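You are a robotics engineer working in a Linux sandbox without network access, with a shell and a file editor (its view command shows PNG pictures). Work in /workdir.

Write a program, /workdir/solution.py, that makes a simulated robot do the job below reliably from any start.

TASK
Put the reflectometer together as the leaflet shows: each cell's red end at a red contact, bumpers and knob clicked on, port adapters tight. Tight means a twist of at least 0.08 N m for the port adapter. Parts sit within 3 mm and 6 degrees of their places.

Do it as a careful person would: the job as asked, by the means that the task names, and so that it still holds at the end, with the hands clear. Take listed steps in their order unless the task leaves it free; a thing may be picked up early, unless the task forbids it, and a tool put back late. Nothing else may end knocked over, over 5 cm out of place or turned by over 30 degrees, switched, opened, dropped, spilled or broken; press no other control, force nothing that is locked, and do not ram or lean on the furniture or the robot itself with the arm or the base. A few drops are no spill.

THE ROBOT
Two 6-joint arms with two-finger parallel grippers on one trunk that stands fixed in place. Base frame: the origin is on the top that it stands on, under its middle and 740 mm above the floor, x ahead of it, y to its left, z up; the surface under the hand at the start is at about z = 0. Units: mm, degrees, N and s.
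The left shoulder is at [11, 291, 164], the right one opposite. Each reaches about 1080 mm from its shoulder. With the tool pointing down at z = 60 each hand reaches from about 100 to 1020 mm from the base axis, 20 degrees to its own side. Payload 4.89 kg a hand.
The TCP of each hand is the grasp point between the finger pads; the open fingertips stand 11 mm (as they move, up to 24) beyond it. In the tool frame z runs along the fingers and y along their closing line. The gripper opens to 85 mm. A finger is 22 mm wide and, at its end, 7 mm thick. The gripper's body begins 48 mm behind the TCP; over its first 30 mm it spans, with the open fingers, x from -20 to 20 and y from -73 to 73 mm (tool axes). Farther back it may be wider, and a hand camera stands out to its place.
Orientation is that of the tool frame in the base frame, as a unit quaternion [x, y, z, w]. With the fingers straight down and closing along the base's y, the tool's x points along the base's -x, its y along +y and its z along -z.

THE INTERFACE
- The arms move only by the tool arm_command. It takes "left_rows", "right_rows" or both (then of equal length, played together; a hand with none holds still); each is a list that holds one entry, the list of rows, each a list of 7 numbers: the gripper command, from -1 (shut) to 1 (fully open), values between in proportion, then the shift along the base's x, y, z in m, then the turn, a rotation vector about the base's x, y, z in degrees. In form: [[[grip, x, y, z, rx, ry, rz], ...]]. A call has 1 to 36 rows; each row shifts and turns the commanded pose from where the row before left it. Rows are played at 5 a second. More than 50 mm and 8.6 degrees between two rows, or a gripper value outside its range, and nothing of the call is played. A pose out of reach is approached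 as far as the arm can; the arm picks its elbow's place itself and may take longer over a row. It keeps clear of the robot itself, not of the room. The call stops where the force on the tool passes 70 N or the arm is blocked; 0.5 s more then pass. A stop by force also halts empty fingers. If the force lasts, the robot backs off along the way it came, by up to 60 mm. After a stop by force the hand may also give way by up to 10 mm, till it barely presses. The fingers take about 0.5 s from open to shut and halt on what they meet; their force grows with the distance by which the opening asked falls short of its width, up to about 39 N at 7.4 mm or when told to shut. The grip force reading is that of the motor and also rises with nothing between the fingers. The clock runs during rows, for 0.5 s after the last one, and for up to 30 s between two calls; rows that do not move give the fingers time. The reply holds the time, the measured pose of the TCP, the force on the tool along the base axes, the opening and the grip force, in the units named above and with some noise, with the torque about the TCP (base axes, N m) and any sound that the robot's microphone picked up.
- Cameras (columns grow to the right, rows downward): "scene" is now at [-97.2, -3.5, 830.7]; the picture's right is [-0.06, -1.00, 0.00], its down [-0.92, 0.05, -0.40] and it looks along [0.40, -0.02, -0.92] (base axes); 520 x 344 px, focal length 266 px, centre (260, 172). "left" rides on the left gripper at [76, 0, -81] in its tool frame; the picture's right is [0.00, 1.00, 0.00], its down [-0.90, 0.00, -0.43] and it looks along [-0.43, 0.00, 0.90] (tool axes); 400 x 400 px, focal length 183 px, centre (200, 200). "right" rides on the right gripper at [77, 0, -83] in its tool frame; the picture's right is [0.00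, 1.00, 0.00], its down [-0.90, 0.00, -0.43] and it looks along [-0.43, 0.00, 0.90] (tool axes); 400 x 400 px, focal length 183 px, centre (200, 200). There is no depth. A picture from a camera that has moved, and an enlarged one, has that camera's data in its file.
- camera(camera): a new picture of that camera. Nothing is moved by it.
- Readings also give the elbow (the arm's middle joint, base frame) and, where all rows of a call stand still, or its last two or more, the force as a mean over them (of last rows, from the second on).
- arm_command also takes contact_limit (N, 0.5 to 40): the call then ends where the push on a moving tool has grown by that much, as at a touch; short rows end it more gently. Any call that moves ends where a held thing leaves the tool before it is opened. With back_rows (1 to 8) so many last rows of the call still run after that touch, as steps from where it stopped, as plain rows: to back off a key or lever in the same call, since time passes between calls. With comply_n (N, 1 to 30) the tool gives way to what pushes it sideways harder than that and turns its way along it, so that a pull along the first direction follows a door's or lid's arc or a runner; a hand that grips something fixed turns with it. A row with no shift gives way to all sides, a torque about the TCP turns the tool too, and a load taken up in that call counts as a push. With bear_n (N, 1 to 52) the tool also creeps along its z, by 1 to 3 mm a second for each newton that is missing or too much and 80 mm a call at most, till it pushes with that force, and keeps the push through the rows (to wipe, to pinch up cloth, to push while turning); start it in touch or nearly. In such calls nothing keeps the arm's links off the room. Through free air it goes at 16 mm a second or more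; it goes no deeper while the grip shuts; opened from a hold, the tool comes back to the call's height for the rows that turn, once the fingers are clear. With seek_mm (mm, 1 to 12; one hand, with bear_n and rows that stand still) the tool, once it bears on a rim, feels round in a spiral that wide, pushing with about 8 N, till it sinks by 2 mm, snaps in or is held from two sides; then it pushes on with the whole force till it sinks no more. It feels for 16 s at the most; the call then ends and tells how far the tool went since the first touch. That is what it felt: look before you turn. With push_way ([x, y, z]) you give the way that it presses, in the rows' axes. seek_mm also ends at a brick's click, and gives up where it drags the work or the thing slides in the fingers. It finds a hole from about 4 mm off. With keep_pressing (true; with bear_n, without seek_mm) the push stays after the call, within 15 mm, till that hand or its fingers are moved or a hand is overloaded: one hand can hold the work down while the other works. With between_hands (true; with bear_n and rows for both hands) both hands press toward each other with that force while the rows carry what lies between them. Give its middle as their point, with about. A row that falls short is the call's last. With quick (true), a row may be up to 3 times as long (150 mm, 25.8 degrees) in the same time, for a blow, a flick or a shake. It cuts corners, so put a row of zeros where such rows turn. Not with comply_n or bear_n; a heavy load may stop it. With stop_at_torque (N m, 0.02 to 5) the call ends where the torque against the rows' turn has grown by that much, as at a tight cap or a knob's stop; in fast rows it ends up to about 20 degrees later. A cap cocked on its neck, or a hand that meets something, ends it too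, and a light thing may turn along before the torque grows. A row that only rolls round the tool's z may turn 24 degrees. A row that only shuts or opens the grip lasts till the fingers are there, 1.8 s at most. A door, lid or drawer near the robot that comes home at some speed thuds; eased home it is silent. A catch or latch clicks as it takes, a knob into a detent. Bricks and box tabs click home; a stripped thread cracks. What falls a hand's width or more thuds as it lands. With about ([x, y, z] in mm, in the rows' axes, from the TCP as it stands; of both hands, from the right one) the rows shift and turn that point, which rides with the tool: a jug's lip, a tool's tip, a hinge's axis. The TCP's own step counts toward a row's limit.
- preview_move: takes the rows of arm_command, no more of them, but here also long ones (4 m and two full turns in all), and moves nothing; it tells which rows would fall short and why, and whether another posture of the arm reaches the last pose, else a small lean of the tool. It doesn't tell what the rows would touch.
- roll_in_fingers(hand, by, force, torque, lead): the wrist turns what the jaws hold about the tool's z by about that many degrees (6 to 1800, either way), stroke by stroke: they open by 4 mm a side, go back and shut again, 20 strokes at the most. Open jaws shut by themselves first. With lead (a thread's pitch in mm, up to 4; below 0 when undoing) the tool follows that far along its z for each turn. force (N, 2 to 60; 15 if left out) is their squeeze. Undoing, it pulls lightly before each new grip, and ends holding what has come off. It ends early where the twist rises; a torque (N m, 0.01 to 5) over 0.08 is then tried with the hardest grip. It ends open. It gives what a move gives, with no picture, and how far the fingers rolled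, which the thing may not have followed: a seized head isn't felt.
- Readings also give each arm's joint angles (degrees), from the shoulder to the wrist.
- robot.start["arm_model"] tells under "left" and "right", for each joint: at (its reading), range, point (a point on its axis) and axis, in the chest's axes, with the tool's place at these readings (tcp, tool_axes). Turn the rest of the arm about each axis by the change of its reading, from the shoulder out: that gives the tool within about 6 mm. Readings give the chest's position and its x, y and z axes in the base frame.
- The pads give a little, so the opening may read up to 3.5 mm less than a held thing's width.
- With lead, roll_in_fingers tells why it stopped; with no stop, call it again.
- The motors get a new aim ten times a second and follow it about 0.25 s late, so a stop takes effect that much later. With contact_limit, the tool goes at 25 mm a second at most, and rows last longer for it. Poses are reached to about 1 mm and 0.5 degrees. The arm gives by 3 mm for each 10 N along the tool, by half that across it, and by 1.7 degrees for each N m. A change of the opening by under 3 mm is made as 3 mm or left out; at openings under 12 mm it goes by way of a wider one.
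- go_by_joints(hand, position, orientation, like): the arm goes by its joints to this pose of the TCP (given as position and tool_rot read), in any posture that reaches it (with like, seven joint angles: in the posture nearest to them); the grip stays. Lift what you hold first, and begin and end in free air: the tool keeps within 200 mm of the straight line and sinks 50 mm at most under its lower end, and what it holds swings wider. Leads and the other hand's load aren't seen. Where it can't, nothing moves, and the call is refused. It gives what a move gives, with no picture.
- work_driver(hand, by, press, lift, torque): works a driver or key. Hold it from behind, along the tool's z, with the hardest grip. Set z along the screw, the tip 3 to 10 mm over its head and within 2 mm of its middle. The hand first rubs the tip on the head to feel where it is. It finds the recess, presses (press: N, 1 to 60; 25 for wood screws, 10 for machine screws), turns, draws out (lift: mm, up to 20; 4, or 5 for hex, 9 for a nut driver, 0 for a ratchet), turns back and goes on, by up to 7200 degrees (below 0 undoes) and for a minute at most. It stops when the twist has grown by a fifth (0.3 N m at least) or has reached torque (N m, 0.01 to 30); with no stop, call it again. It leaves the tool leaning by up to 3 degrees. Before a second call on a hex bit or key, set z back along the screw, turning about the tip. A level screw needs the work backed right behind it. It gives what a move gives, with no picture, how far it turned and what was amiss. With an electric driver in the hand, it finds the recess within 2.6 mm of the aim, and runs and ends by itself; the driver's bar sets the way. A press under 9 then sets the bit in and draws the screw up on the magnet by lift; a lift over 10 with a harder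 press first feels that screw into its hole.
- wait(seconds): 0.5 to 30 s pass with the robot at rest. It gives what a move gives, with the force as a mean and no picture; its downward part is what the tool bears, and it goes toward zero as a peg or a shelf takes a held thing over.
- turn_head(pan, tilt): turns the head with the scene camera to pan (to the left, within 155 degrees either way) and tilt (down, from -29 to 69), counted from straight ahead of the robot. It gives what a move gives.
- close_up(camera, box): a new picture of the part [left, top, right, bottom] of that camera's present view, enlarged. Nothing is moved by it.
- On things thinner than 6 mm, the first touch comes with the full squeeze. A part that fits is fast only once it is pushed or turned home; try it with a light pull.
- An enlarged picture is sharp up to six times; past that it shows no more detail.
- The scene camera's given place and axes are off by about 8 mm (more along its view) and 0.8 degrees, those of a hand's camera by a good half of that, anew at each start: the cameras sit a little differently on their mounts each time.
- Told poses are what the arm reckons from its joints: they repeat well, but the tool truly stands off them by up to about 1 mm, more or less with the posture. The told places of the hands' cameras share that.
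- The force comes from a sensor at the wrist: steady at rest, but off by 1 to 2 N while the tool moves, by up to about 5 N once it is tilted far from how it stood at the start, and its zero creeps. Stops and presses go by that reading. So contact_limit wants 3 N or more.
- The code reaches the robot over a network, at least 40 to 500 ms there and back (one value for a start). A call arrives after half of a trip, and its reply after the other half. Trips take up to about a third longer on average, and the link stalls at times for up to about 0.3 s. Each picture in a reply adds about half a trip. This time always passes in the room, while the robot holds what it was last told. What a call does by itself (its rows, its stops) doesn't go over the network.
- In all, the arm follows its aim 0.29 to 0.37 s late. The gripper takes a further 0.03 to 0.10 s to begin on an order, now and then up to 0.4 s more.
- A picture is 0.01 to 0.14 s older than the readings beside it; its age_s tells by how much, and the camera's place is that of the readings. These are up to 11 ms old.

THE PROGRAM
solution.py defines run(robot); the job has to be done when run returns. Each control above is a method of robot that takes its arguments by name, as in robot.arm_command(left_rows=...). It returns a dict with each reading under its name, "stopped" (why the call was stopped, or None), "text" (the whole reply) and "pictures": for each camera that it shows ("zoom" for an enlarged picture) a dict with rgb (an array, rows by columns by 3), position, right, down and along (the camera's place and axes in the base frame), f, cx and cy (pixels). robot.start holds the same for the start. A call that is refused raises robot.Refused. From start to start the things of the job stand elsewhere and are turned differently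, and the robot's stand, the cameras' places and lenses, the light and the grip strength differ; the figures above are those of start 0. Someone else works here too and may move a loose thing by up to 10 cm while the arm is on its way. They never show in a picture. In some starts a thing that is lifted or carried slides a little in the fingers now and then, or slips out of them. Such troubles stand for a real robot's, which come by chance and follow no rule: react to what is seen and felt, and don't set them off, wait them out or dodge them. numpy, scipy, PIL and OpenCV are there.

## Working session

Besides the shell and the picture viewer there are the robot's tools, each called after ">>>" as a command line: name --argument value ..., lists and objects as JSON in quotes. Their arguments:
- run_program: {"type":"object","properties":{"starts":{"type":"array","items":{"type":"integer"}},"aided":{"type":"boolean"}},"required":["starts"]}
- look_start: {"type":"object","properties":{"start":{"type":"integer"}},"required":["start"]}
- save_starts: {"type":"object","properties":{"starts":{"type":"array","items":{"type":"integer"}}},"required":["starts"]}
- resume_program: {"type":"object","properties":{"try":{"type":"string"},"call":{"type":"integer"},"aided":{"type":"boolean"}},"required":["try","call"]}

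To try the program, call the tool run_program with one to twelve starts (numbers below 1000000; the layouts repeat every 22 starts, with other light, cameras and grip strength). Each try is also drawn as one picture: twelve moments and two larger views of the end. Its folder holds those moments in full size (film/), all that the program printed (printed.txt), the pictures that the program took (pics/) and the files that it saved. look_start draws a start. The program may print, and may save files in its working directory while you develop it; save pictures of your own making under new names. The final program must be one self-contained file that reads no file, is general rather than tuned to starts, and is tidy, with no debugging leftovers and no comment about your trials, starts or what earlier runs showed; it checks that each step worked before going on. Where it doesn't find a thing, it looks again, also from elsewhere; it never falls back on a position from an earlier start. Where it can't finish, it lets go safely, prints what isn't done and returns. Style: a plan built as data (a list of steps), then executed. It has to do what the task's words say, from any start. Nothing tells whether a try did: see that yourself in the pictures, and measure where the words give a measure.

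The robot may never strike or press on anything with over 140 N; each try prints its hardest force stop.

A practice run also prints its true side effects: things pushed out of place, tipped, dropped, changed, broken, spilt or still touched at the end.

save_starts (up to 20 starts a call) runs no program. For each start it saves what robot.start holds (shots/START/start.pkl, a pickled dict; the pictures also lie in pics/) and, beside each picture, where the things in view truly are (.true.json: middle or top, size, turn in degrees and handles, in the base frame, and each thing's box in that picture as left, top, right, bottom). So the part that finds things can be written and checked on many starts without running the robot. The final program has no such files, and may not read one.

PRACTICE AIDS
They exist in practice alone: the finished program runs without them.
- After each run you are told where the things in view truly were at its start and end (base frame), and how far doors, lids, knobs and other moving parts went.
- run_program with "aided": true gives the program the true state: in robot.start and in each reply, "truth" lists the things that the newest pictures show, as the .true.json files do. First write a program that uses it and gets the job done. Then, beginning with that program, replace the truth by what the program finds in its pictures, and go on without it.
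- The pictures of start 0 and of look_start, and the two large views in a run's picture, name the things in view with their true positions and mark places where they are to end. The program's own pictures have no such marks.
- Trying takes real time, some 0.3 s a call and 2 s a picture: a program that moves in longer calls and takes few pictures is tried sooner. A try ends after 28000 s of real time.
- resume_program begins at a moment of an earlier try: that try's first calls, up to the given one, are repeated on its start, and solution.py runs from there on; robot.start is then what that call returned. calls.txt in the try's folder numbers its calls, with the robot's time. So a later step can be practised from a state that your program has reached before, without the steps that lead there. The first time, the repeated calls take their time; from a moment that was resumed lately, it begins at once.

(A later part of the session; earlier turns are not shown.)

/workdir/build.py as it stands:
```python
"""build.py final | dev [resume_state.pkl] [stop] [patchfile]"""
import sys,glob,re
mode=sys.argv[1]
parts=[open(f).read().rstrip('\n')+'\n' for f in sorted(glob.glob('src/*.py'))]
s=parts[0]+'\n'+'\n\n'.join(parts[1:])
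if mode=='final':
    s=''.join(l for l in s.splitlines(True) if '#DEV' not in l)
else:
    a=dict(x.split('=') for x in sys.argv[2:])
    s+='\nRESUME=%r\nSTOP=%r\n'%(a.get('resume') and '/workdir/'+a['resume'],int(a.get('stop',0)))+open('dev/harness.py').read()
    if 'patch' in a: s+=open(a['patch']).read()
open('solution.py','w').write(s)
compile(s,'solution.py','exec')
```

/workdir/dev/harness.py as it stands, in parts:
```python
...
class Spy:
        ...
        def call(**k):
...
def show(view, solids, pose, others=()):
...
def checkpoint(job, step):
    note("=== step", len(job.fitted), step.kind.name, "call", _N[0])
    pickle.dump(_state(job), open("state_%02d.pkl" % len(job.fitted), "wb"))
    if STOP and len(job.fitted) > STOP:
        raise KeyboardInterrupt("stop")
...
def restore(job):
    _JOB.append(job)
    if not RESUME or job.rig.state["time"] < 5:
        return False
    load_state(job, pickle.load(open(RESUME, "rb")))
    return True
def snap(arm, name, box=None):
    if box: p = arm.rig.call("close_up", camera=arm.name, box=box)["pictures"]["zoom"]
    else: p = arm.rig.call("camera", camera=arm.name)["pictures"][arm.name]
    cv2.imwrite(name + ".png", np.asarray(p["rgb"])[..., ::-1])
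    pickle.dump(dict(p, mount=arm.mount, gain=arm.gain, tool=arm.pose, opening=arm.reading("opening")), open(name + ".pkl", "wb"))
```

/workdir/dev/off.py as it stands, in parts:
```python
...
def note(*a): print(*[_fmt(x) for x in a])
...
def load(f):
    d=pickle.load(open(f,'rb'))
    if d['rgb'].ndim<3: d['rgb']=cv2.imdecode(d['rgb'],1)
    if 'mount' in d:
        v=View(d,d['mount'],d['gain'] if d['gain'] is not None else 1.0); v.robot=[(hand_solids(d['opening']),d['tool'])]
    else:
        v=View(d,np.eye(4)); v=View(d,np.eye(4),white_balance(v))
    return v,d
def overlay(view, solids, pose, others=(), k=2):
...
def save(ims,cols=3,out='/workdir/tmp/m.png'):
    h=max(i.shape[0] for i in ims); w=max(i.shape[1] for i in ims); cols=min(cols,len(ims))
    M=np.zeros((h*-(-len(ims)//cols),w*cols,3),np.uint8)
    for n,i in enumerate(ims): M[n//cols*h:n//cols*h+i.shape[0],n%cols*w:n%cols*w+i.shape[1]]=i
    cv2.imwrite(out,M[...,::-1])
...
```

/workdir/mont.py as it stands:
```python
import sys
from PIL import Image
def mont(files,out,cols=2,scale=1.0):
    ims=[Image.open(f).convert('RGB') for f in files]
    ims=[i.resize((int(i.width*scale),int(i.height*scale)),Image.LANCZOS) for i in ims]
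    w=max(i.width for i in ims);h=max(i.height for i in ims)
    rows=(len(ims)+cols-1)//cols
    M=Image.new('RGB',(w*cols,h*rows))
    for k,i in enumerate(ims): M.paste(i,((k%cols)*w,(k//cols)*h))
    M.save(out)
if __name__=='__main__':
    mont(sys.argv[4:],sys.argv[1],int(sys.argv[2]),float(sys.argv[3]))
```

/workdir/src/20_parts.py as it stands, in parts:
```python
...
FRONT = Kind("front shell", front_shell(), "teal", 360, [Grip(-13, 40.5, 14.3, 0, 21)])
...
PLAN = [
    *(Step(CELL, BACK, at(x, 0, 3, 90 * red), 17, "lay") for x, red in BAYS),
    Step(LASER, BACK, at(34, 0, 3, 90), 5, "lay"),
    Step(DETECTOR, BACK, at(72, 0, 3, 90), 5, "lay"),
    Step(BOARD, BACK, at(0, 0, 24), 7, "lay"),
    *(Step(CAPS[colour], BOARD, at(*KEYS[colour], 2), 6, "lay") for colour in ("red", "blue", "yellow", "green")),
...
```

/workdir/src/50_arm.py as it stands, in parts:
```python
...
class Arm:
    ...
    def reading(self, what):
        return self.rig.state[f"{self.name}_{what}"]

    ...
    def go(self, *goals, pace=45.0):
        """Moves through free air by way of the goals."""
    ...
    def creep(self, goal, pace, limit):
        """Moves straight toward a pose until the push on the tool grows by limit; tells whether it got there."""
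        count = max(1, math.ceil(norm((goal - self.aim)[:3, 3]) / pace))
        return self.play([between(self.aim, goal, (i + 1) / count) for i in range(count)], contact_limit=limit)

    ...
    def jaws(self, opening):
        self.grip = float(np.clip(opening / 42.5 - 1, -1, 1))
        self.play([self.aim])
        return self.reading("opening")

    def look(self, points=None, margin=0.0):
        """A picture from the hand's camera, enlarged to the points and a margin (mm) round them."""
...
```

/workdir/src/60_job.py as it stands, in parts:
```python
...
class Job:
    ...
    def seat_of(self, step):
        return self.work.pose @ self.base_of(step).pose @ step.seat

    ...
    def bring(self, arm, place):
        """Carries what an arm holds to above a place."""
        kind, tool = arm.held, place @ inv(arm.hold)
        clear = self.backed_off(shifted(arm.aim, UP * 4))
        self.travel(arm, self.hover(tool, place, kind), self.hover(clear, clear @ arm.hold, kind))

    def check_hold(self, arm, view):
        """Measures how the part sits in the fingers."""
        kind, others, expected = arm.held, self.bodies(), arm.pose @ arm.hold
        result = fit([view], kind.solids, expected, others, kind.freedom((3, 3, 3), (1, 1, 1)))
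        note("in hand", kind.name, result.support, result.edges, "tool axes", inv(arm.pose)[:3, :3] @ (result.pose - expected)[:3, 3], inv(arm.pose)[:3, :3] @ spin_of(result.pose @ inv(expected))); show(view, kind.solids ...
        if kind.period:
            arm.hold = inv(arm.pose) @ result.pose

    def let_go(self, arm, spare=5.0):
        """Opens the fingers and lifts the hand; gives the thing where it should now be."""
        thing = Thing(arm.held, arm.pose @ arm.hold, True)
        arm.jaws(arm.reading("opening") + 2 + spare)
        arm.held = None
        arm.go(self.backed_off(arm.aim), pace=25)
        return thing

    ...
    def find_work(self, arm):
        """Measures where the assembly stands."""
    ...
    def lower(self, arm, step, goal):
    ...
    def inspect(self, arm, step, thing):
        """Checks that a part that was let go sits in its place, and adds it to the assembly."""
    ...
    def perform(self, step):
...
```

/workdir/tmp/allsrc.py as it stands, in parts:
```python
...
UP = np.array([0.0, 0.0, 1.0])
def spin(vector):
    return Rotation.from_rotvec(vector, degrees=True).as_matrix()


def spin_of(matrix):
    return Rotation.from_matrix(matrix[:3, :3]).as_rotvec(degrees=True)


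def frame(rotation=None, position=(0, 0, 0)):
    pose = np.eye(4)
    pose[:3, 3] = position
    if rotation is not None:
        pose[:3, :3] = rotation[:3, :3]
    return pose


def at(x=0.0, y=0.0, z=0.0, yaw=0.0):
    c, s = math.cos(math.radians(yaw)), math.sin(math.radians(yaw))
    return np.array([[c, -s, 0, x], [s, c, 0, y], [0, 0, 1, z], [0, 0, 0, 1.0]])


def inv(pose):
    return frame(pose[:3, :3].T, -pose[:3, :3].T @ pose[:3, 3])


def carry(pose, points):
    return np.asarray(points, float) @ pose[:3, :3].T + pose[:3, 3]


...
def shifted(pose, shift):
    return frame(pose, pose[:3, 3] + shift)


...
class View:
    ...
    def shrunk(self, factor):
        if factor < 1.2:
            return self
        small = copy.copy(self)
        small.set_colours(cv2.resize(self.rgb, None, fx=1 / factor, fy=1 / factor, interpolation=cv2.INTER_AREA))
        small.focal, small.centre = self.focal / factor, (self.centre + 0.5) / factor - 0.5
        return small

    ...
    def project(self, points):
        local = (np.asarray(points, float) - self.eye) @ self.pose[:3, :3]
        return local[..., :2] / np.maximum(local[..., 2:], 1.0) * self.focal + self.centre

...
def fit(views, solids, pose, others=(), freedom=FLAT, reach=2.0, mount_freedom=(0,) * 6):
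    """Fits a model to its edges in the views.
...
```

>>> resume_program --try "008_start24" --call 115

```text
start 24: the program crashed; ended at 429 s after 134 calls; force stops 0; side effects: meter front is still touched; picture: runs/013_start24/film.png
truly, at the start (base frame, mm): back shell middle [263.0, 20.0, 22.0], turned -80.0 degrees; banded cell middle [284.0, -128.0, 9.0], turned -93.0 degrees; banded cell middle [175.0, -140.0, 9.0], turned 136.0 degrees; banded cell middle [299.0, -331.0, 9.0], turned 151.0 degrees; laser module middle [474.0, -372.0, 9.0], turned 102.0 degrees; detector module middle [328.0, -439.0, 9.0], turned 158.0 degrees; keypad board middle [503.0, 325.0, 29.0], turned -145.0 degrees; display module middle [370.0, -183.0, 6.0], turned 93.0 degrees; green key cap middle [394.0, -301.0, 10.0], turned 94.0 degrees; yellow key cap middle [453.0, -145.0, 10.0], turned 46.0 degrees; red key cap middle [463.0, -305.0, 10.0], turned -137.0 degrees; front shell middle [221.0, 282.0, 14.0], turned 1.0 degrees; jog knob middle [449.0, -255.0, 7.0], turned 106.0 degrees; port adapter middle [454.0, -193.0, 10.0], turned -93.0 degrees; port adapter middle [357.0, -352.0, 10.0], turned -116.0 degrees; corner bumper middle [395.0, 140.0, 8.0], turned -92.0 degrees
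truly, at the end (base frame, mm): back shell middle [263.0, 21.0, 22.0], turned -80.0 degrees; keypad board middle [263.0, 21.0, 37.0], turned -79.0 degrees; display module middle [253.0, 52.0, 31.0], turned 101.0 degrees; blue key cap middle [238.0, -21.0, 35.0], turned 180.0 degrees; red key cap middle [243.0, -49.0, 35.0], turned -40.0 degrees; front shell middle [264.0, 21.0, 81.0], turned -79.0 degrees; jog knob middle [449.0, -255.0, 7.0], turned 106.0 degrees; corner bumper middle [395.0, 140.0, 8.0], turned -92.0 degrees; corner bumper middle [396.0, 51.0, 8.0], turned -102.0 degrees; corner bumper middle [473.0, 6.0, 8.0], turned -91.0 degrees; corner bumper middle [406.0, -54.0, 8.0], turned -17.0 degrees; cell rest middle [274.0, -214.0, 8.0], turned -96.0 degrees; leaflet middle [604.0, -10.0, 133.0], turned -90.0 degrees; board rest middle [456.0, 304.0, 8.0], turned -120.0 degrees
Traceback (most recent call last):
  File "solution.py", line 1384, in run
    job.perform(step)
    ~~~~~~~~~~~^^^^^^
  File "solution.py", line 1371, in perform
    self.fit_in(pick.arm, step)
    ~~~~~~~~~~~^^^^^^^^^^^^^^^^
  File "solution.py", line 1321, in fit_in
    self.find_work(arm)
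    ~~~~~~~~~~~~~~^^^^^
  File "solution.py", line 1305, in find_work
    raise Setback("the assembly is not where it was")
<run_path>.Setback: the assembly is not where it was
```

```bash
cd /workdir; ./lg 013 'step 7' 400 | grep -v '^trim\| [rl] 2  \['
```

```text
=== step 7 red key cap call 21
pick red key cap <462.48 -305.61 0.00 y153.43 t0.00> right grip(0,0,y0,w14) 0 True 3.23 [-2.83 396.36 29.99 -38.74 0.00 0.00] room 126.61
    #23 t254/42 r 16  [513.7 -351.6 90.3] F [-0.7 0.4 -0.5] Tz 0.00 o 23.00 0.20  
sighted red key cap <463.00 -305.52 0.00 y153.43 t0.00> 0.69 off [0.51 0.09 0.00]
    #25 t256/44 r 6  [463.1 -305.9 90.4] F [-0.4 0.2 0.0] Tz -0.01 o 23.00 0.10  
    #26 t259/47 r 13 lim5 [462.9 -306.2 31.3] F [-0.1 -0.1 0.2] Tz 0.01 o 23.00 0.10  
    #27 t260/48 r 1  [462.9 -306.2 31.4] F [0.1 0.8 0.6] Tz -0.01 o 14.00 25.80  
delivery cost 2.43
    #28 t266/55 r 23  [243.5 -48.5 96.4] F [0.0 0.4 -0.2] Tz 0.00 o 14.00 25.80  
in hand red key cap 0.54 88 tool axes [-0.49 -0.07 0.36] [0.06 -0.07 -0.00]
work <262.57 21.09 -0.15 y-79.03 t0.06> 0.80 794
    #32 t270/61 r 7 lim5 [242.9 -48.1 66.8] F [-0.4 0.5 0.0] Tz 0.01 o 14.00 25.80  
    #36 t276/69 r 10 lim4 [243.0 -47.8 57.1] F [-0.2 0.5 0.5] Tz 0.01 o 14.00 26.10 row 10  TOUCH 
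proud -0.15 [-0.03 -0.12]
    #37 t278/70 r 1  [243.0 -47.8 57.0] F [0.0 0.6 0.0] Tz 0.01 o 21.40 0.00  
    #38 t280/72 r 5  [242.8 -48.0 90.5] F [-0.1 0.0 -0.6] Tz -0.02 o 21.40 0.00  
work <262.62 21.29 -0.35 y-79.05 t0.05> 0.77 733
inspect red key cap <0.37 0.04 -0.07 y-29.99 t0.30> 0.71 108
=== step 8 blue key cap call 40
pick blue key cap <322.39 -488.91 0.00 y135.00 t0.00> right grip(0,0,y0,w14) 0 True 4.18 [-44.33 235.91 29.99 14.33 0.00 0.00] room 73.40
    #42 t286/78 r 19  [382.1 -524.0 89.9] F [0.1 0.5 -0.2] Tz 0.00 o 21.40 0.10  
sighted blue key cap <318.13 -489.74 0.00 y135.00 t0.00> 0.72 off [-4.25 -0.82 0.00]
    #44 t288/80 r 7  [318.4 -489.4 89.7] F [-0.1 0.0 -0.6] Tz 0.01 o 21.40 0.10  
    #45 t291/83 r 12 lim5 [318.3 -489.9 30.5] F [-0.4 0.6 -0.4] Tz 0.00 o 21.40 0.00  
    #46 t292/84 r 1  [318.2 -489.8 30.5] F [0.0 0.7 0.3] Tz 0.00 o 14.00 25.50  
delivery cost 1.87
    #47 t299/94 r 27  [238.0 -20.2 94.0] F [0.3 0.3 -0.7] Tz 0.01 o 13.70 25.90  
in hand blue key cap 0.52 85 tool axes [0.12 -0.22 0.51] [0.13 -0.05 -0.00]
work <262.88 20.76 -0.31 y-79.05 t0.06> 0.75 967
    #51 t303/100 r 6 lim5 [238.1 -20.5 65.0] F [-0.3 0.8 -0.5] Tz -0.01 o 13.70 26.20  
    #55 t308/108 r 10 lim4 [237.8 -20.3 61.5] F [-0.3 0.8 -1.1] Tz 0.01 o 13.70 25.80 row 6  TOUCH 
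proud 5.31 [0.03 0.44]
    #56 t310/112 r 6  [237.9 -20.9 95.3] F [-0.1 0.7 -0.7] Tz -0.02 o 13.70 26.10  
in hand blue key cap 0.52 86 tool axes [0.18 0.04 0.79] [0.11 -0.12 0.00]
work <262.80 20.92 -0.36 y-79.02 t0.03> 0.74 979
    #60 t314/118 r 7 lim5 [237.8 -20.9 65.1] F [-0.6 0.9 -0.5] Tz 0.00 o 13.70 25.80  
    #64 t320/125 r 10 lim4 [237.7 -20.9 56.4] F [-0.8 0.9 0.6] Tz -0.01 o 13.70 25.90 row 10  TOUCH 
proud 0.26 [-0.01 -0.31]
    #65 t321/127 r 1  [237.7 -20.9 56.4] F [-0.5 0.6 -0.7] Tz 0.01 o 20.70 0.10  
    #66 t323/128 r 5  [237.5 -20.7 89.6] F [-0.4 0.8 -1.1] Tz 0.00 o 20.70 0.00  
work <262.64 20.86 -0.25 y-78.78 t0.06> 0.72 1075
inspect blue key cap <0.49 0.11 0.11 y-15.51 t0.61> 0.77 123
=== step 9 yellow key cap call 68
pick yellow key cap <454.24 -143.09 0.00 y156.04 t0.00> right grip(0,0,y0,w14) 0 True 2.73 [18.92 462.70 29.99 47.11 0.00 0.00] room 131.74
    #70 t328/134 r 12  [482.1 -80.0 89.9] F [-1.0 1.1 -0.3] Tz -0.01 o 23.80 0.00  
sighted yellow key cap <454.04 -144.83 0.00 y156.04 t0.00> 0.69 off [-0.20 -1.74 0.00]
    #72 t330/136 r 7  [453.8 -144.7 90.0] F [0.3 0.6 -0.3] Tz -0.01 o 23.80 0.00  
    #73 t334/138 r 13 lim5 [453.8 -144.6 29.9] F [0.0 0.6 -0.6] Tz 0.00 o 23.80 0.00  
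    #74 t335/139 r 1  [453.7 -144.7 29.8] F [-0.3 0.4 -0.8] Tz 0.02 o 14.00 25.70  
delivery cost 2.64
    #75 t339/143 r 16  [269.9 -42.8 94.2] F [-0.6 0.7 -0.4] Tz 0.02 o 14.00 25.90  
in hand yellow key cap 0.54 91 tool axes [-0.16 0.39 -0.60] [-0.52 -0.15 -0.00]
work <262.87 20.89 -0.65 y-78.92 t0.13> 0.79 1325
    #79 t343/149 r 7 lim5 [270.0 -42.6 63.9] F [0.0 0.7 -0.1] Tz 0.02 o 14.00 26.10  
    #83 t350/156 r 10 lim4 [270.3 -42.9 54.9] F [-0.9 0.8 -0.1] Tz 0.01 o 14.00 25.80 row 10  TOUCH 
proud -0.25 [0.57 0.15]
    #84 t351/157 r 1  [270.3 -43.0 54.9] F [-0.9 0.4 -0.2] Tz 0.01 o 20.70 0.00  
    #85 t352/159 r 5  [270.2 -43.0 89.4] F [-0.5 0.2 -0.5] Tz 0.00 o 20.70 0.00  
work <262.90 20.89 -0.54 y-78.90 t0.12> 0.78 1221
inspect yellow key cap <0.04 0.21 0.30 y-165.08 t0.21> 0.78 108
=== step 10 green key cap call 87
pick green key cap <390.81 -302.18 0.00 y153.43 t0.00> right grip(0,0,y0,w14) 0 True 9.74 [-2.85 324.56 29.99 -23.72 0.00 0.00] room 117.70
    #89 t358/165 r 14  [452.5 -333.4 89.9] F [-0.7 1.0 -0.3] Tz 0.00 o 23.80 0.00  
sighted green key cap <394.12 -300.89 0.00 y153.43 t0.00> 0.70 off [3.31 1.29 0.00]
    #91 t360/166 r 6  [393.9 -301.2 90.0] F [-0.2 1.1 -0.3] Tz 0.00 o 23.80 0.10  
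    #92 t363/168 r 12 lim5 [394.4 -301.1 30.3] F [-0.1 0.7 0.0] Tz 0.00 o 23.80 0.00  
    #93 t364/170 r 1  [394.3 -301.1 30.4] F [-1.3 0.0 2.1] Tz 0.00 o 14.00 26.00  
delivery cost 9.13
    #94 t370/176 r 21  [265.0 -15.7 93.9] F [-0.5 0.2 -0.8] Tz -0.01 o 14.00 25.50  
in hand green key cap 0.34 80 tool axes [0.99 0.56 0.04] [0.10 -0.03 -0.00]
work <262.64 20.80 -0.50 y-78.81 t0.06> 0.74 1240
    #98 t374/182 r 6 lim5 [264.5 -15.7 64.6] F [-1.3 1.6 0.0] Tz 0.00 o 14.00 26.00  
    #102 t380/189 r 10 lim4 [264.5 -15.7 56.0] F [-0.1 0.7 0.2] Tz 0.01 o 14.00 26.00 row 10  TOUCH 
proud 0.11 [0.14 -0.26]
    #103 t381/190 r 1  [264.5 -15.7 55.9] F [-0.3 0.3 0.1] Tz 0.01 o 20.70 0.00  
    #104 t382/191 r 5  [264.6 -15.6 89.6] F [-0.8 1.4 -1.3] Tz -0.02 o 20.70 0.10  
work <262.54 20.86 -0.38 y-78.85 t0.07> 0.75 1204
inspect green key cap <-0.14 0.43 -0.96 y-44.84 t0.25> 0.62 93
=== step 11 display module call 106
pick display module <373.55 -182.76 0.00 y93.44 t0.00> right grip(0,0,y0,w56) 0 True 8.57 [17.17 369.58 24.08 76.27 0.00 0.00] room 114.36
    #108 t386/196 r 10  [370.2 -122.5 89.7] F [-0.8 1.2 -0.5] Tz 0.00 o 65.10 0.00  
sighted display module <370.29 -183.21 0.00 y93.47 t0.00> 0.60 off [-3.26 -0.45 0.00]
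    #110 t389/198 r 6  [370.3 -183.8 90.0] F [0.2 1.4 -0.2] Tz -0.01 o 65.10 0.00  
    #111 t392/200 r 14 lim5 [370.8 -183.3 24.4] F [0.2 0.8 -0.1] Tz 0.01 o 65.10 0.00  
    #112 t394/201 r 1  [370.8 -183.3 24.5] F [-0.5 0.6 0.2] Tz 0.02 o 56.20 25.80  
delivery cost 5.78
    #113 t398/206 r 17  [253.0 51.7 88.8] F [-0.4 0.8 -1.1] Tz 0.00 o 56.20 25.90  
in hand display module 0.80 133 tool axes [-0.07 -0.24 -0.34] [0.30 -0.02 -0.75]
work <263.01 20.45 -0.58 y-78.78 t0.09> 0.72 872
    #117 t402/211 r 7 lim5 [253.3 51.2 55.7] F [0.1 1.1 -0.5] Tz -0.01 o 56.20 25.60  
    #121 t408/217 r 8 lim4 [253.1 51.4 50.1] F [-0.3 0.4 0.2] Tz -0.01 o 56.20 25.60 row 7  TOUCH 
proud 0.52 [-0.16 0.51]
    #122 t409/218 r 1  [253.0 51.4 50.0] F [-0.7 0.9 -0.4] Tz 0.00 o 63.20 0.00  
    #123 t411/219 r 5  [254.0 51.5 89.4] F [-0.5 0.9 -1.1] Tz 0.01 o 63.20 0.00  
work <263.10 20.70 -0.26 y-78.84 t0.09> 0.76 1153
inspect display module <-0.43 -0.26 -0.06 y179.96 t0.15> 0.76 93
=== step 12 front shell call 125
pick front shell <220.12 282.83 -2.15 y1.04 t0.00> right grip(-13,40.5,y0,w21) 0 True 4.95 [68.66 745.32 35.97 112.38 0.00 0.00] room 40.36
    #127 t416/225 r 16  [210.1 286.8 153.8] F [-0.2 1.0 -0.2] Tz 0.01 o 30.40 0.20  
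sighted front shell <221.92 282.10 -0.73 y1.13 t0.00> 0.83 off [1.80 -0.73 1.42]
    #129 t420/229 r 7  [208.3 321.8 90.4] F [-0.2 0.6 -0.3] Tz -0.02 o 30.40 0.00  
    #130 t423/230 r 11 lim5 [208.3 322.0 37.7] F [0.1 1.2 0.5] Tz 0.00 o 30.40 0.00  
    #131 t424/231 r 1  [208.3 321.9 37.9] F [-0.1 0.5 0.6] Tz -0.01 o 19.90 26.00  
delivery cost 3.62
    #132 t429/238 r 21  [300.7 41.0 104.0] F [-1.0 2.6 1.2] Tz -0.01 o 19.90 24.80  
in hand front shell 0.15 327 tool axes [-1.13 0.18 -0.07] [-0.45 0.45 0.82]
work <263.10 20.70 -0.26 y-78.84 t0.00> 0.00 7
```

```bash
cd /workdir; cd runs/013_start24; ls fit | tr '\n' ' '; cd ../..; python3 mont.py tmp/m.png 4 0.9 runs/013_start24/fit/{0024,0029,0095,0109,0114,0124,0128,0133}.jpg
```

```text
0005.jpg 0010.jpg 0011.jpg 0020.jpg 0021.jpg 0024.jpg 0029.jpg 0030.jpg 0039.jpg 0040.jpg 0043.jpg 0048.jpg 0049.jpg 0057.jpg 0058.jpg 0067.jpg 0068.jpg 0071.jpg 0076.jpg 0077.jpg 0086.jpg 0087.jpg 0090.jpg 0095.jpg 0096.jpg 0105.jpg 0106.jpg 0109.jpg 0114.jpg 0115.jpg 0124.jpg 0125.jpg 0128.jpg 0133.jpg 0134.jpg 
```

View /workdir/tmp/m.png

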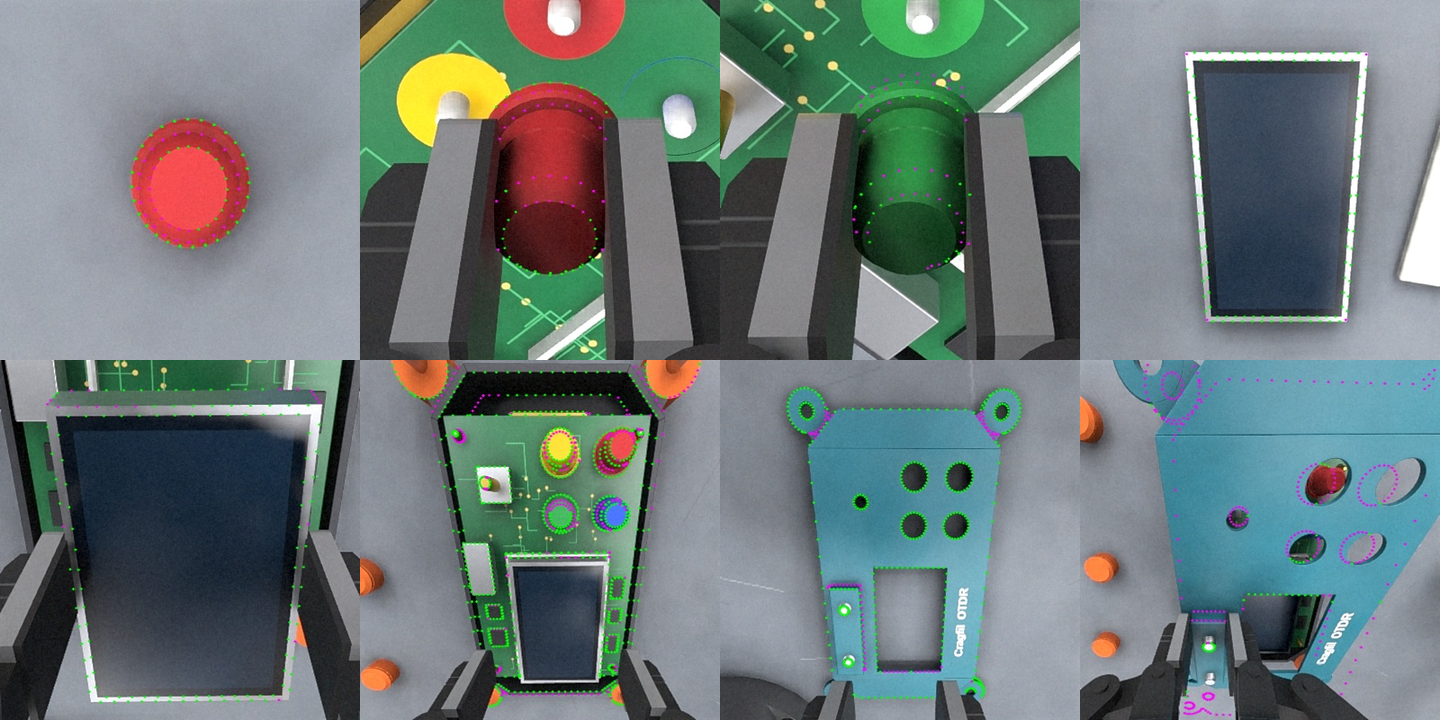

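```bash
cd /workdir; cat > tmp/t6.py <<'E'
exec(open('/workdir/dev/off.py').read())
v,d=load('runs/013_start24/rec/0133.pkl')
res=[]
for a in (-8,-4,0,4,8):
  for b in (-12,-8,-4,0,4,8,12):
    p=d['tool']@at(z=20)@frame(spin([a,b,0]))@at(z=-20)@d['hold']
    r=fit([v.shrunk(2)],FRONT.solids,p,(),(3,3,3,5,5,5),5)
    r=fit([v],FRONT.solids,r.pose,(),(3,3,3,5,5,5),2)
    res.append(r)
res.sort(key=lambda r:-r.support)
for r in res[:4]: note(r.support,inv(d['tool']@d['hold'])@r.pose,spin_of(inv(d['tool']@d['hold'])@r.pose))
im=cv2.imread('runs/013_start24/film.png')[600:,:,::-1]
save([overlay(v,FRONT.solids,res[0].pose,k=1.5),im[:,700:1250]])
E
python3 tmp/t6.py
```

```text
0.68 <3.42 0.65 1.27 y0.70 t12.97> [0.17 -12.97 0.69]
0.67 <3.45 0.67 1.30 y0.70 t12.98> [0.18 -12.98 0.69]
0.67 <3.42 0.66 1.27 y0.70 t12.97> [0.17 -12.97 0.69]
0.67 <3.45 0.66 1.29 y0.71 t12.98> [0.17 -12.98 0.69]
```

View /workdir/tmp/m.png

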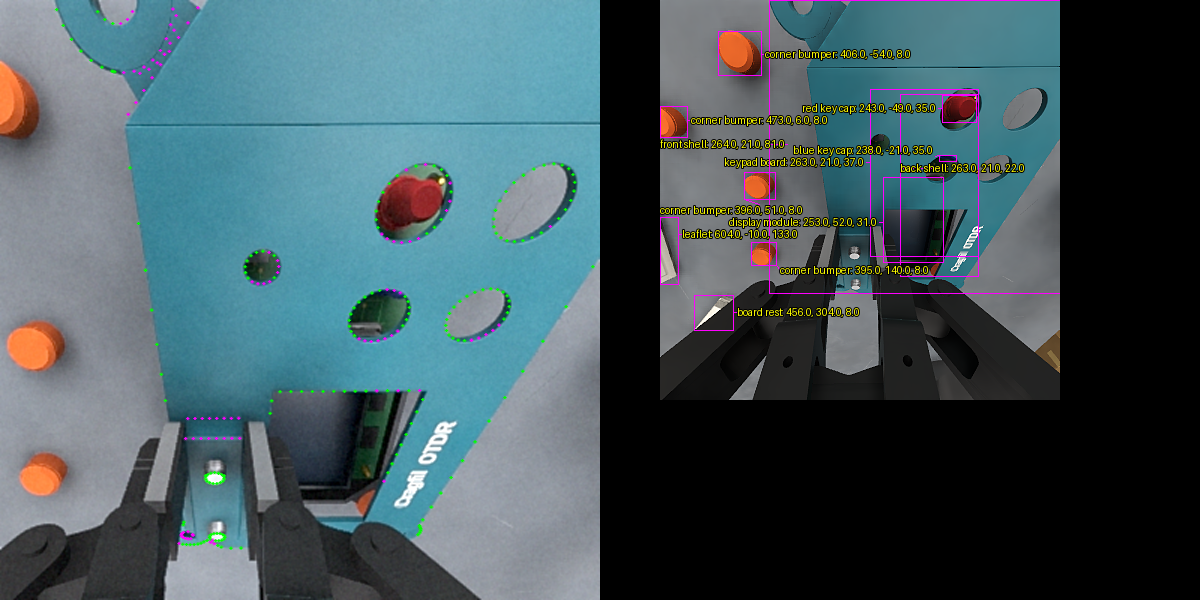

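```bash
cd /workdir; tail -6 runs/013_start24/calls.txt; cat >> dev/harness.py <<'E'
def measure(arm, tag):
    v = arm.look(carry(arm.pose @ arm.hold, arm.held.cloud), 6)
    res = []
    for b in (-12, -8, -4, 0, 4, 8, 12):
        p = arm.pose @ at(z=20) @ frame(spin([0, b, 0])) @ at(z=-20) @ arm.hold
        r = fit([v.shrunk(2)], arm.held.solids, p, (), (3, 3, 3, 5, 5, 5), 5)
        res.append(fit([v], arm.held.solids, r.pose, (), (3, 3, 3, 5, 5, 5), 2))
    r = max(res, key=lambda r: r.support)
    note(tag, r.support, inv(arm.pose @ arm.hold) @ r.pose, spin_of(inv(arm.pose @ arm.hold) @ r.pose), arm.reading("wrist_torque"))
    show(v, arm.held.solids, r.pose)
E
cat > tmp/p1.py <<'E'
def run(robot):
    robot = Spy(robot)
    job = Job(robot)
    restore(job)
    arm = job.rig.arms[0]
    arm.aim = arm.pose
    arm.grip = 30/42.5-1
    arm.held, arm.hold = FRONT, inv(arm.pose) @ at(221.92,282.1,0,1.13)
    measure(arm, "open")
    arm.jaws(0)
    measure(arm, "shut")
    for k in (3, 5, 10, 30):
        arm.go(shifted(arm.aim, UP*k))
        measure(arm, "up")
    job.rig.call("wait", seconds=10)
    measure(arm, "waited")
    for k in (80,-80):
        arm.go(shifted(arm.aim, [0,-k,0]))
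        measure(arm, "moved")
E
python3 build.py dev patch=tmp/p1.py resume=runs/013_start24/state_12.pkl
```

```text
244 419.7 s arm_command
245 422.6 s arm_command
246 423.8 s arm_command
247 429.0 s arm_command
248 429.1 s close_up
249 429.3 s close_up
```

>>> resume_program --try "013_start24" --call 245

```text
start 24: the program ran to its end; ended at 449 s after 19 calls; force stops 0; side effects: meter front is still touched; picture: runs/014_start24/film.png
truly, at the start (base frame, mm): back shell middle [263.0, 20.0, 22.0], turned -80.0 degrees; banded cell middle [284.0, -128.0, 9.0], turned -93.0 degrees; banded cell middle [175.0, -140.0, 9.0], turned 136.0 degrees; banded cell middle [299.0, -331.0, 9.0], turned 151.0 degrees; laser module middle [474.0, -372.0, 9.0], turned 102.0 degrees; detector module middle [328.0, -439.0, 9.0], turned 158.0 degrees; keypad board middle [503.0, 325.0, 29.0], turned -145.0 degrees; display module middle [370.0, -183.0, 6.0], turned 93.0 degrees; green key cap middle [394.0, -301.0, 10.0], turned 94.0 degrees; yellow key cap middle [453.0, -145.0, 10.0], turned 46.0 degrees; red key cap middle [463.0, -305.0, 10.0], turned -137.0 degrees; front shell middle [221.0, 282.0, 14.0], turned 1.0 degrees; jog knob middle [449.0, -255.0, 7.0], turned 106.0 degrees; port adapter middle [454.0, -193.0, 10.0], turned -93.0 degrees; port adapter middle [357.0, -352.0, 10.0], turned -116.0 degrees; corner bumper middle [395.0, 140.0, 8.0], turned -92.0 degrees
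truly, at the end (base frame, mm): back shell middle [263.0, 21.0, 22.0], turned -80.0 degrees; keypad board middle [263.0, 21.0, 37.0], turned -79.0 degrees; display module middle [253.0, 51.0, 31.0], turned 100.0 degrees; front shell middle [222.0, 282.0, 63.0], turned 2.0 degrees; corner bumper middle [395.0, 140.0, 8.0], turned -92.0 degrees; corner bumper middle [396.0, 51.0, 8.0], turned -102.0 degrees; corner bumper middle [406.0, -54.0, 8.0], turned -17.0 degrees; board rest middle [456.0, 304.0, 8.0], turned -120.0 degrees
```

```bash
cd /workdir; ./lg 014
```

```text
open 0.72 <0.33 -0.01 -0.63 y0.04 t0.04> [0.03 -0.02 0.04] [-0.15 -0.04 0.01]
    #4 t425/244 r 1  [208.2 322.1 40.6] F [-0.8 -0.1 0.2] Tz -0.07 o 19.90 25.70  
shut 0.68 <0.45 -0.02 -0.97 y0.01 t0.12> [-0.00 0.12 0.01] [-0.05 -0.13 -0.07]
    #6 t426/247 r 2  [208.2 322.2 43.0] F [-0.8 0.9 -2.0] Tz 0.00 o 19.90 25.70  
up 0.66 <0.54 -0.11 -0.60 y0.06 t0.10> [-0.07 0.07 0.06] [-0.09 -0.09 0.0]
    #8 t428/250 r 3  [208.0 322.0 48.4] F [-0.6 0.9 -1.4] Tz -0.01 o 19.90 25.90  
up 0.74 <0.36 -0.01 -0.75 y0.10 t0.12> [-0.00 0.12 0.10] [-0.1 -0.06 -0.01]
    #10 t430/253 r 4  [208.1 322.3 58.4] F [0.3 1.0 -1.9] Tz -0.02 o 19.90 26.00  
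up 0.81 <0.44 -0.21 -0.76 y0.07 t0.12> [-0.02 0.12 0.07] [-0.12 0.06 -0.02]
    #12 t433/257 r 5  [208.4 322.1 87.4] F [-1.5 0.5 -5.8] Tz 0.11 o 20.30 26.00  
up 0.72 <3.82 -0.99 3.98 y0.69 t10.97> [-3.32 -10.46 1.00] [-0.34 -0.33 0.11]
waited 0.72 <3.77 -1.11 4.19 y0.48 t11.30> [-3.76 -10.65 0.84] [-0.25 -0.3 0.12]
    #16 t446/274 r 7  [209.0 242.7 88.0] F [-0.2 0.7 -1.8] Tz 0.01 o 20.30 25.90  
moved 0.66 <3.58 -1.44 4.29 y0.43 t11.33> [-3.55 -10.76 0.77] [-0.07 0.01 0.01]
    #18 t449/278 r 7  [207.8 322.1 88.1] F [-0.8 -0.1 -3.0] Tz 0.08 o 19.90 25.40  
moved 0.75 <4.72 -0.42 1.20 y0.96 t11.10> [-1.34 -11.02 1.10] [-0.16 -0.16 0.08]
```

```bash
cd /workdir; cat > tmp/t6.py <<'E'
exec(open('/workdir/dev/off.py').read())
im=cv2.imread('runs/014_start24/film.png')[600:,:,::-1]
f=sorted(glob.glob('runs/008_start24/rec/*.pkl'))[0]
v,d=load(f)
p=v.project([120,360,0]).astype(int)
crop=np.clip(v.rgb[p[1]-200:p[1]+200,p[0]-250:p[0]+250]*1.3,0,255).astype(np.uint8)
save([np.hstack([im[:,20:620],im[:,760:1160],crop])])
E
python3 tmp/t6.py
```

```text
(no output)
```

View /workdir/tmp/m.png

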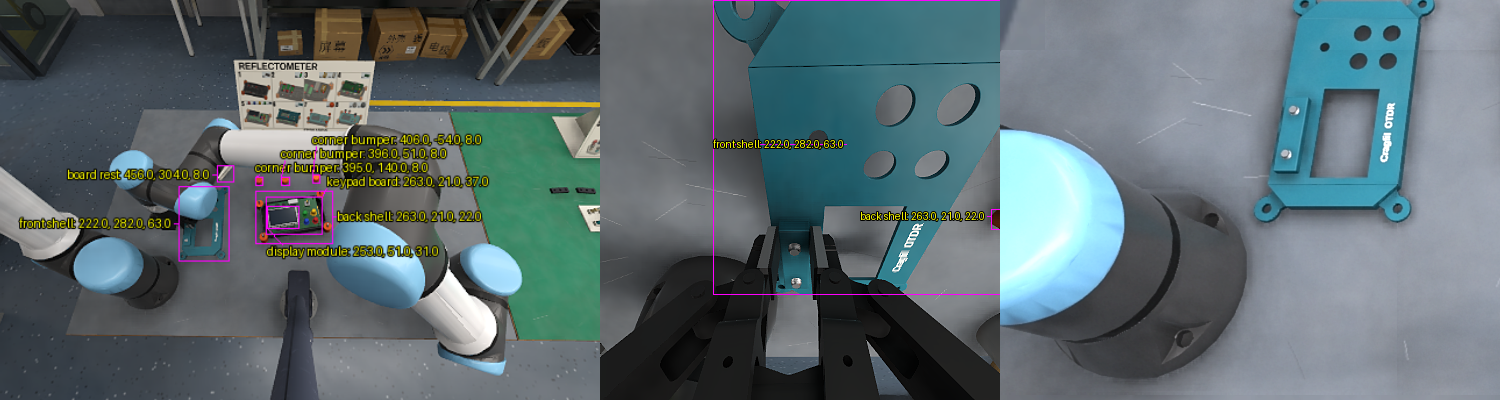

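```bash
cd /workdir; cat > tmp/p1.py <<'E'
_run = run
def run(robot):
    robot = Spy(robot)
    job = Job(robot)
    restore(job)
    arm = job.rig.arms[0]
    arm.aim = arm.pose
    arm.grip = 30/42.5-1
    arm.creep(shifted(arm.aim, -UP*6), 0.8, 3)
    arm.go(shifted(arm.aim, UP*1))
    arm.held, arm.hold = FRONT, inv(arm.pose) @ at(221.92,282.1,0,1.13)
    job.loose = [t for t in job.loose if t.kind is not FRONT]
    arm.jaws(0)
    arm.go(shifted(arm.aim, UP*8), shifted(arm.aim, [20,-20,12]), shifted(arm.aim, [20,-20,70]))
    measure(arm, "up")
    step = PLAN[11]
    job.bring(arm, job.seat_of(step) @ at(y=-130))
    job.find_work(arm)
    job.bring(arm, job.seat_of(step))
    job.check_hold(arm, arm.look(carry(arm.pose @ arm.hold, FRONT.cloud), 6))
    ok = job.lower(arm, step, job.seat_of(step) @ inv(arm.hold))
    snap(arm, "a0")
    assert ok
    job.inspect(arm, step, job.let_go(arm))
    for step in PLAN[len(job.fitted) - 1:]:
        checkpoint(job, step)
        job.perform(step)
E
python3 build.py dev patch=tmp/p1.py resume=runs/013_start24/state_12.pkl
```

```text
(no output)
```

>>> resume_program --try "013_start24" --call 245

```text
start 24: the program crashed; ended at 782 s after 139 calls; force stops 0; side effects: none; picture: runs/015_start24/film.png
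truly, at the start (base frame, mm): back shell middle [263.0, 20.0, 22.0], turned -80.0 degrees; banded cell middle [284.0, -128.0, 9.0], turned -93.0 degrees; banded cell middle [175.0, -140.0, 9.0], turned 136.0 degrees; banded cell middle [299.0, -331.0, 9.0], turned 151.0 degrees; laser module middle [474.0, -372.0, 9.0], turned 102.0 degrees; detector module middle [328.0, -439.0, 9.0], turned 158.0 degrees; keypad board middle [503.0, 325.0, 29.0], turned -145.0 degrees; display module middle [370.0, -183.0, 6.0], turned 93.0 degrees; green key cap middle [394.0, -301.0, 10.0], turned 94.0 degrees; yellow key cap middle [453.0, -145.0, 10.0], turned 46.0 degrees; red key cap middle [463.0, -305.0, 10.0], turned -137.0 degrees; front shell middle [221.0, 282.0, 14.0], turned 1.0 degrees; jog knob middle [449.0, -255.0, 7.0], turned 106.0 degrees; port adapter middle [454.0, -193.0, 10.0], turned -93.0 degrees; port adapter middle [357.0, -352.0, 10.0], turned -116.0 degrees; corner bumper middle [395.0, 140.0, 8.0], turned -92.0 degrees
truly, at the end (base frame, mm): back shell middle [264.0, 21.0, 22.0], turned -80.0 degrees; display module middle [254.0, 52.0, 31.0], turned 100.0 degrees; front shell middle [264.0, 21.0, 41.0], turned -80.0 degrees; jog knob middle [449.0, -255.0, 7.0], turned 106.0 degrees; port adapter middle [294.0, 83.0, 60.0], turned -12.0 degrees; corner bumper middle [302.0, 127.0, 41.0], turned -176.0 degrees; corner bumper middle [336.0, -66.0, 41.0], turned -47.0 degrees; corner bumper middle [226.0, -85.0, 41.0], turned -50.0 degrees; corner bumper middle [191.0, 108.0, 41.0], turned -21.0 degrees; cell rest middle [274.0, -214.0, 8.0], turned -96.0 degrees; leaflet middle [604.0, -10.0, 133.0], turned -90.0 degrees
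Traceback (most recent call last):
  File "solution.py", line 1521, in run
    job.perform(step)
    ~~~~~~~~~~~^^^^^^
  File "solution.py", line 1369, in perform
    pick = self.take(self.choose(step.kind), step)
  File "solution.py", line 1238, in take
    self.sight(arm, thing)
    ~~~~~~~~~~^^^^^^^^^^^^
  File "solution.py", line 1219, in sight
    raise Setback(f"the {kind.name} is not where it was seen")
<run_path>.Setback: the jog knob is not where it was seen
```

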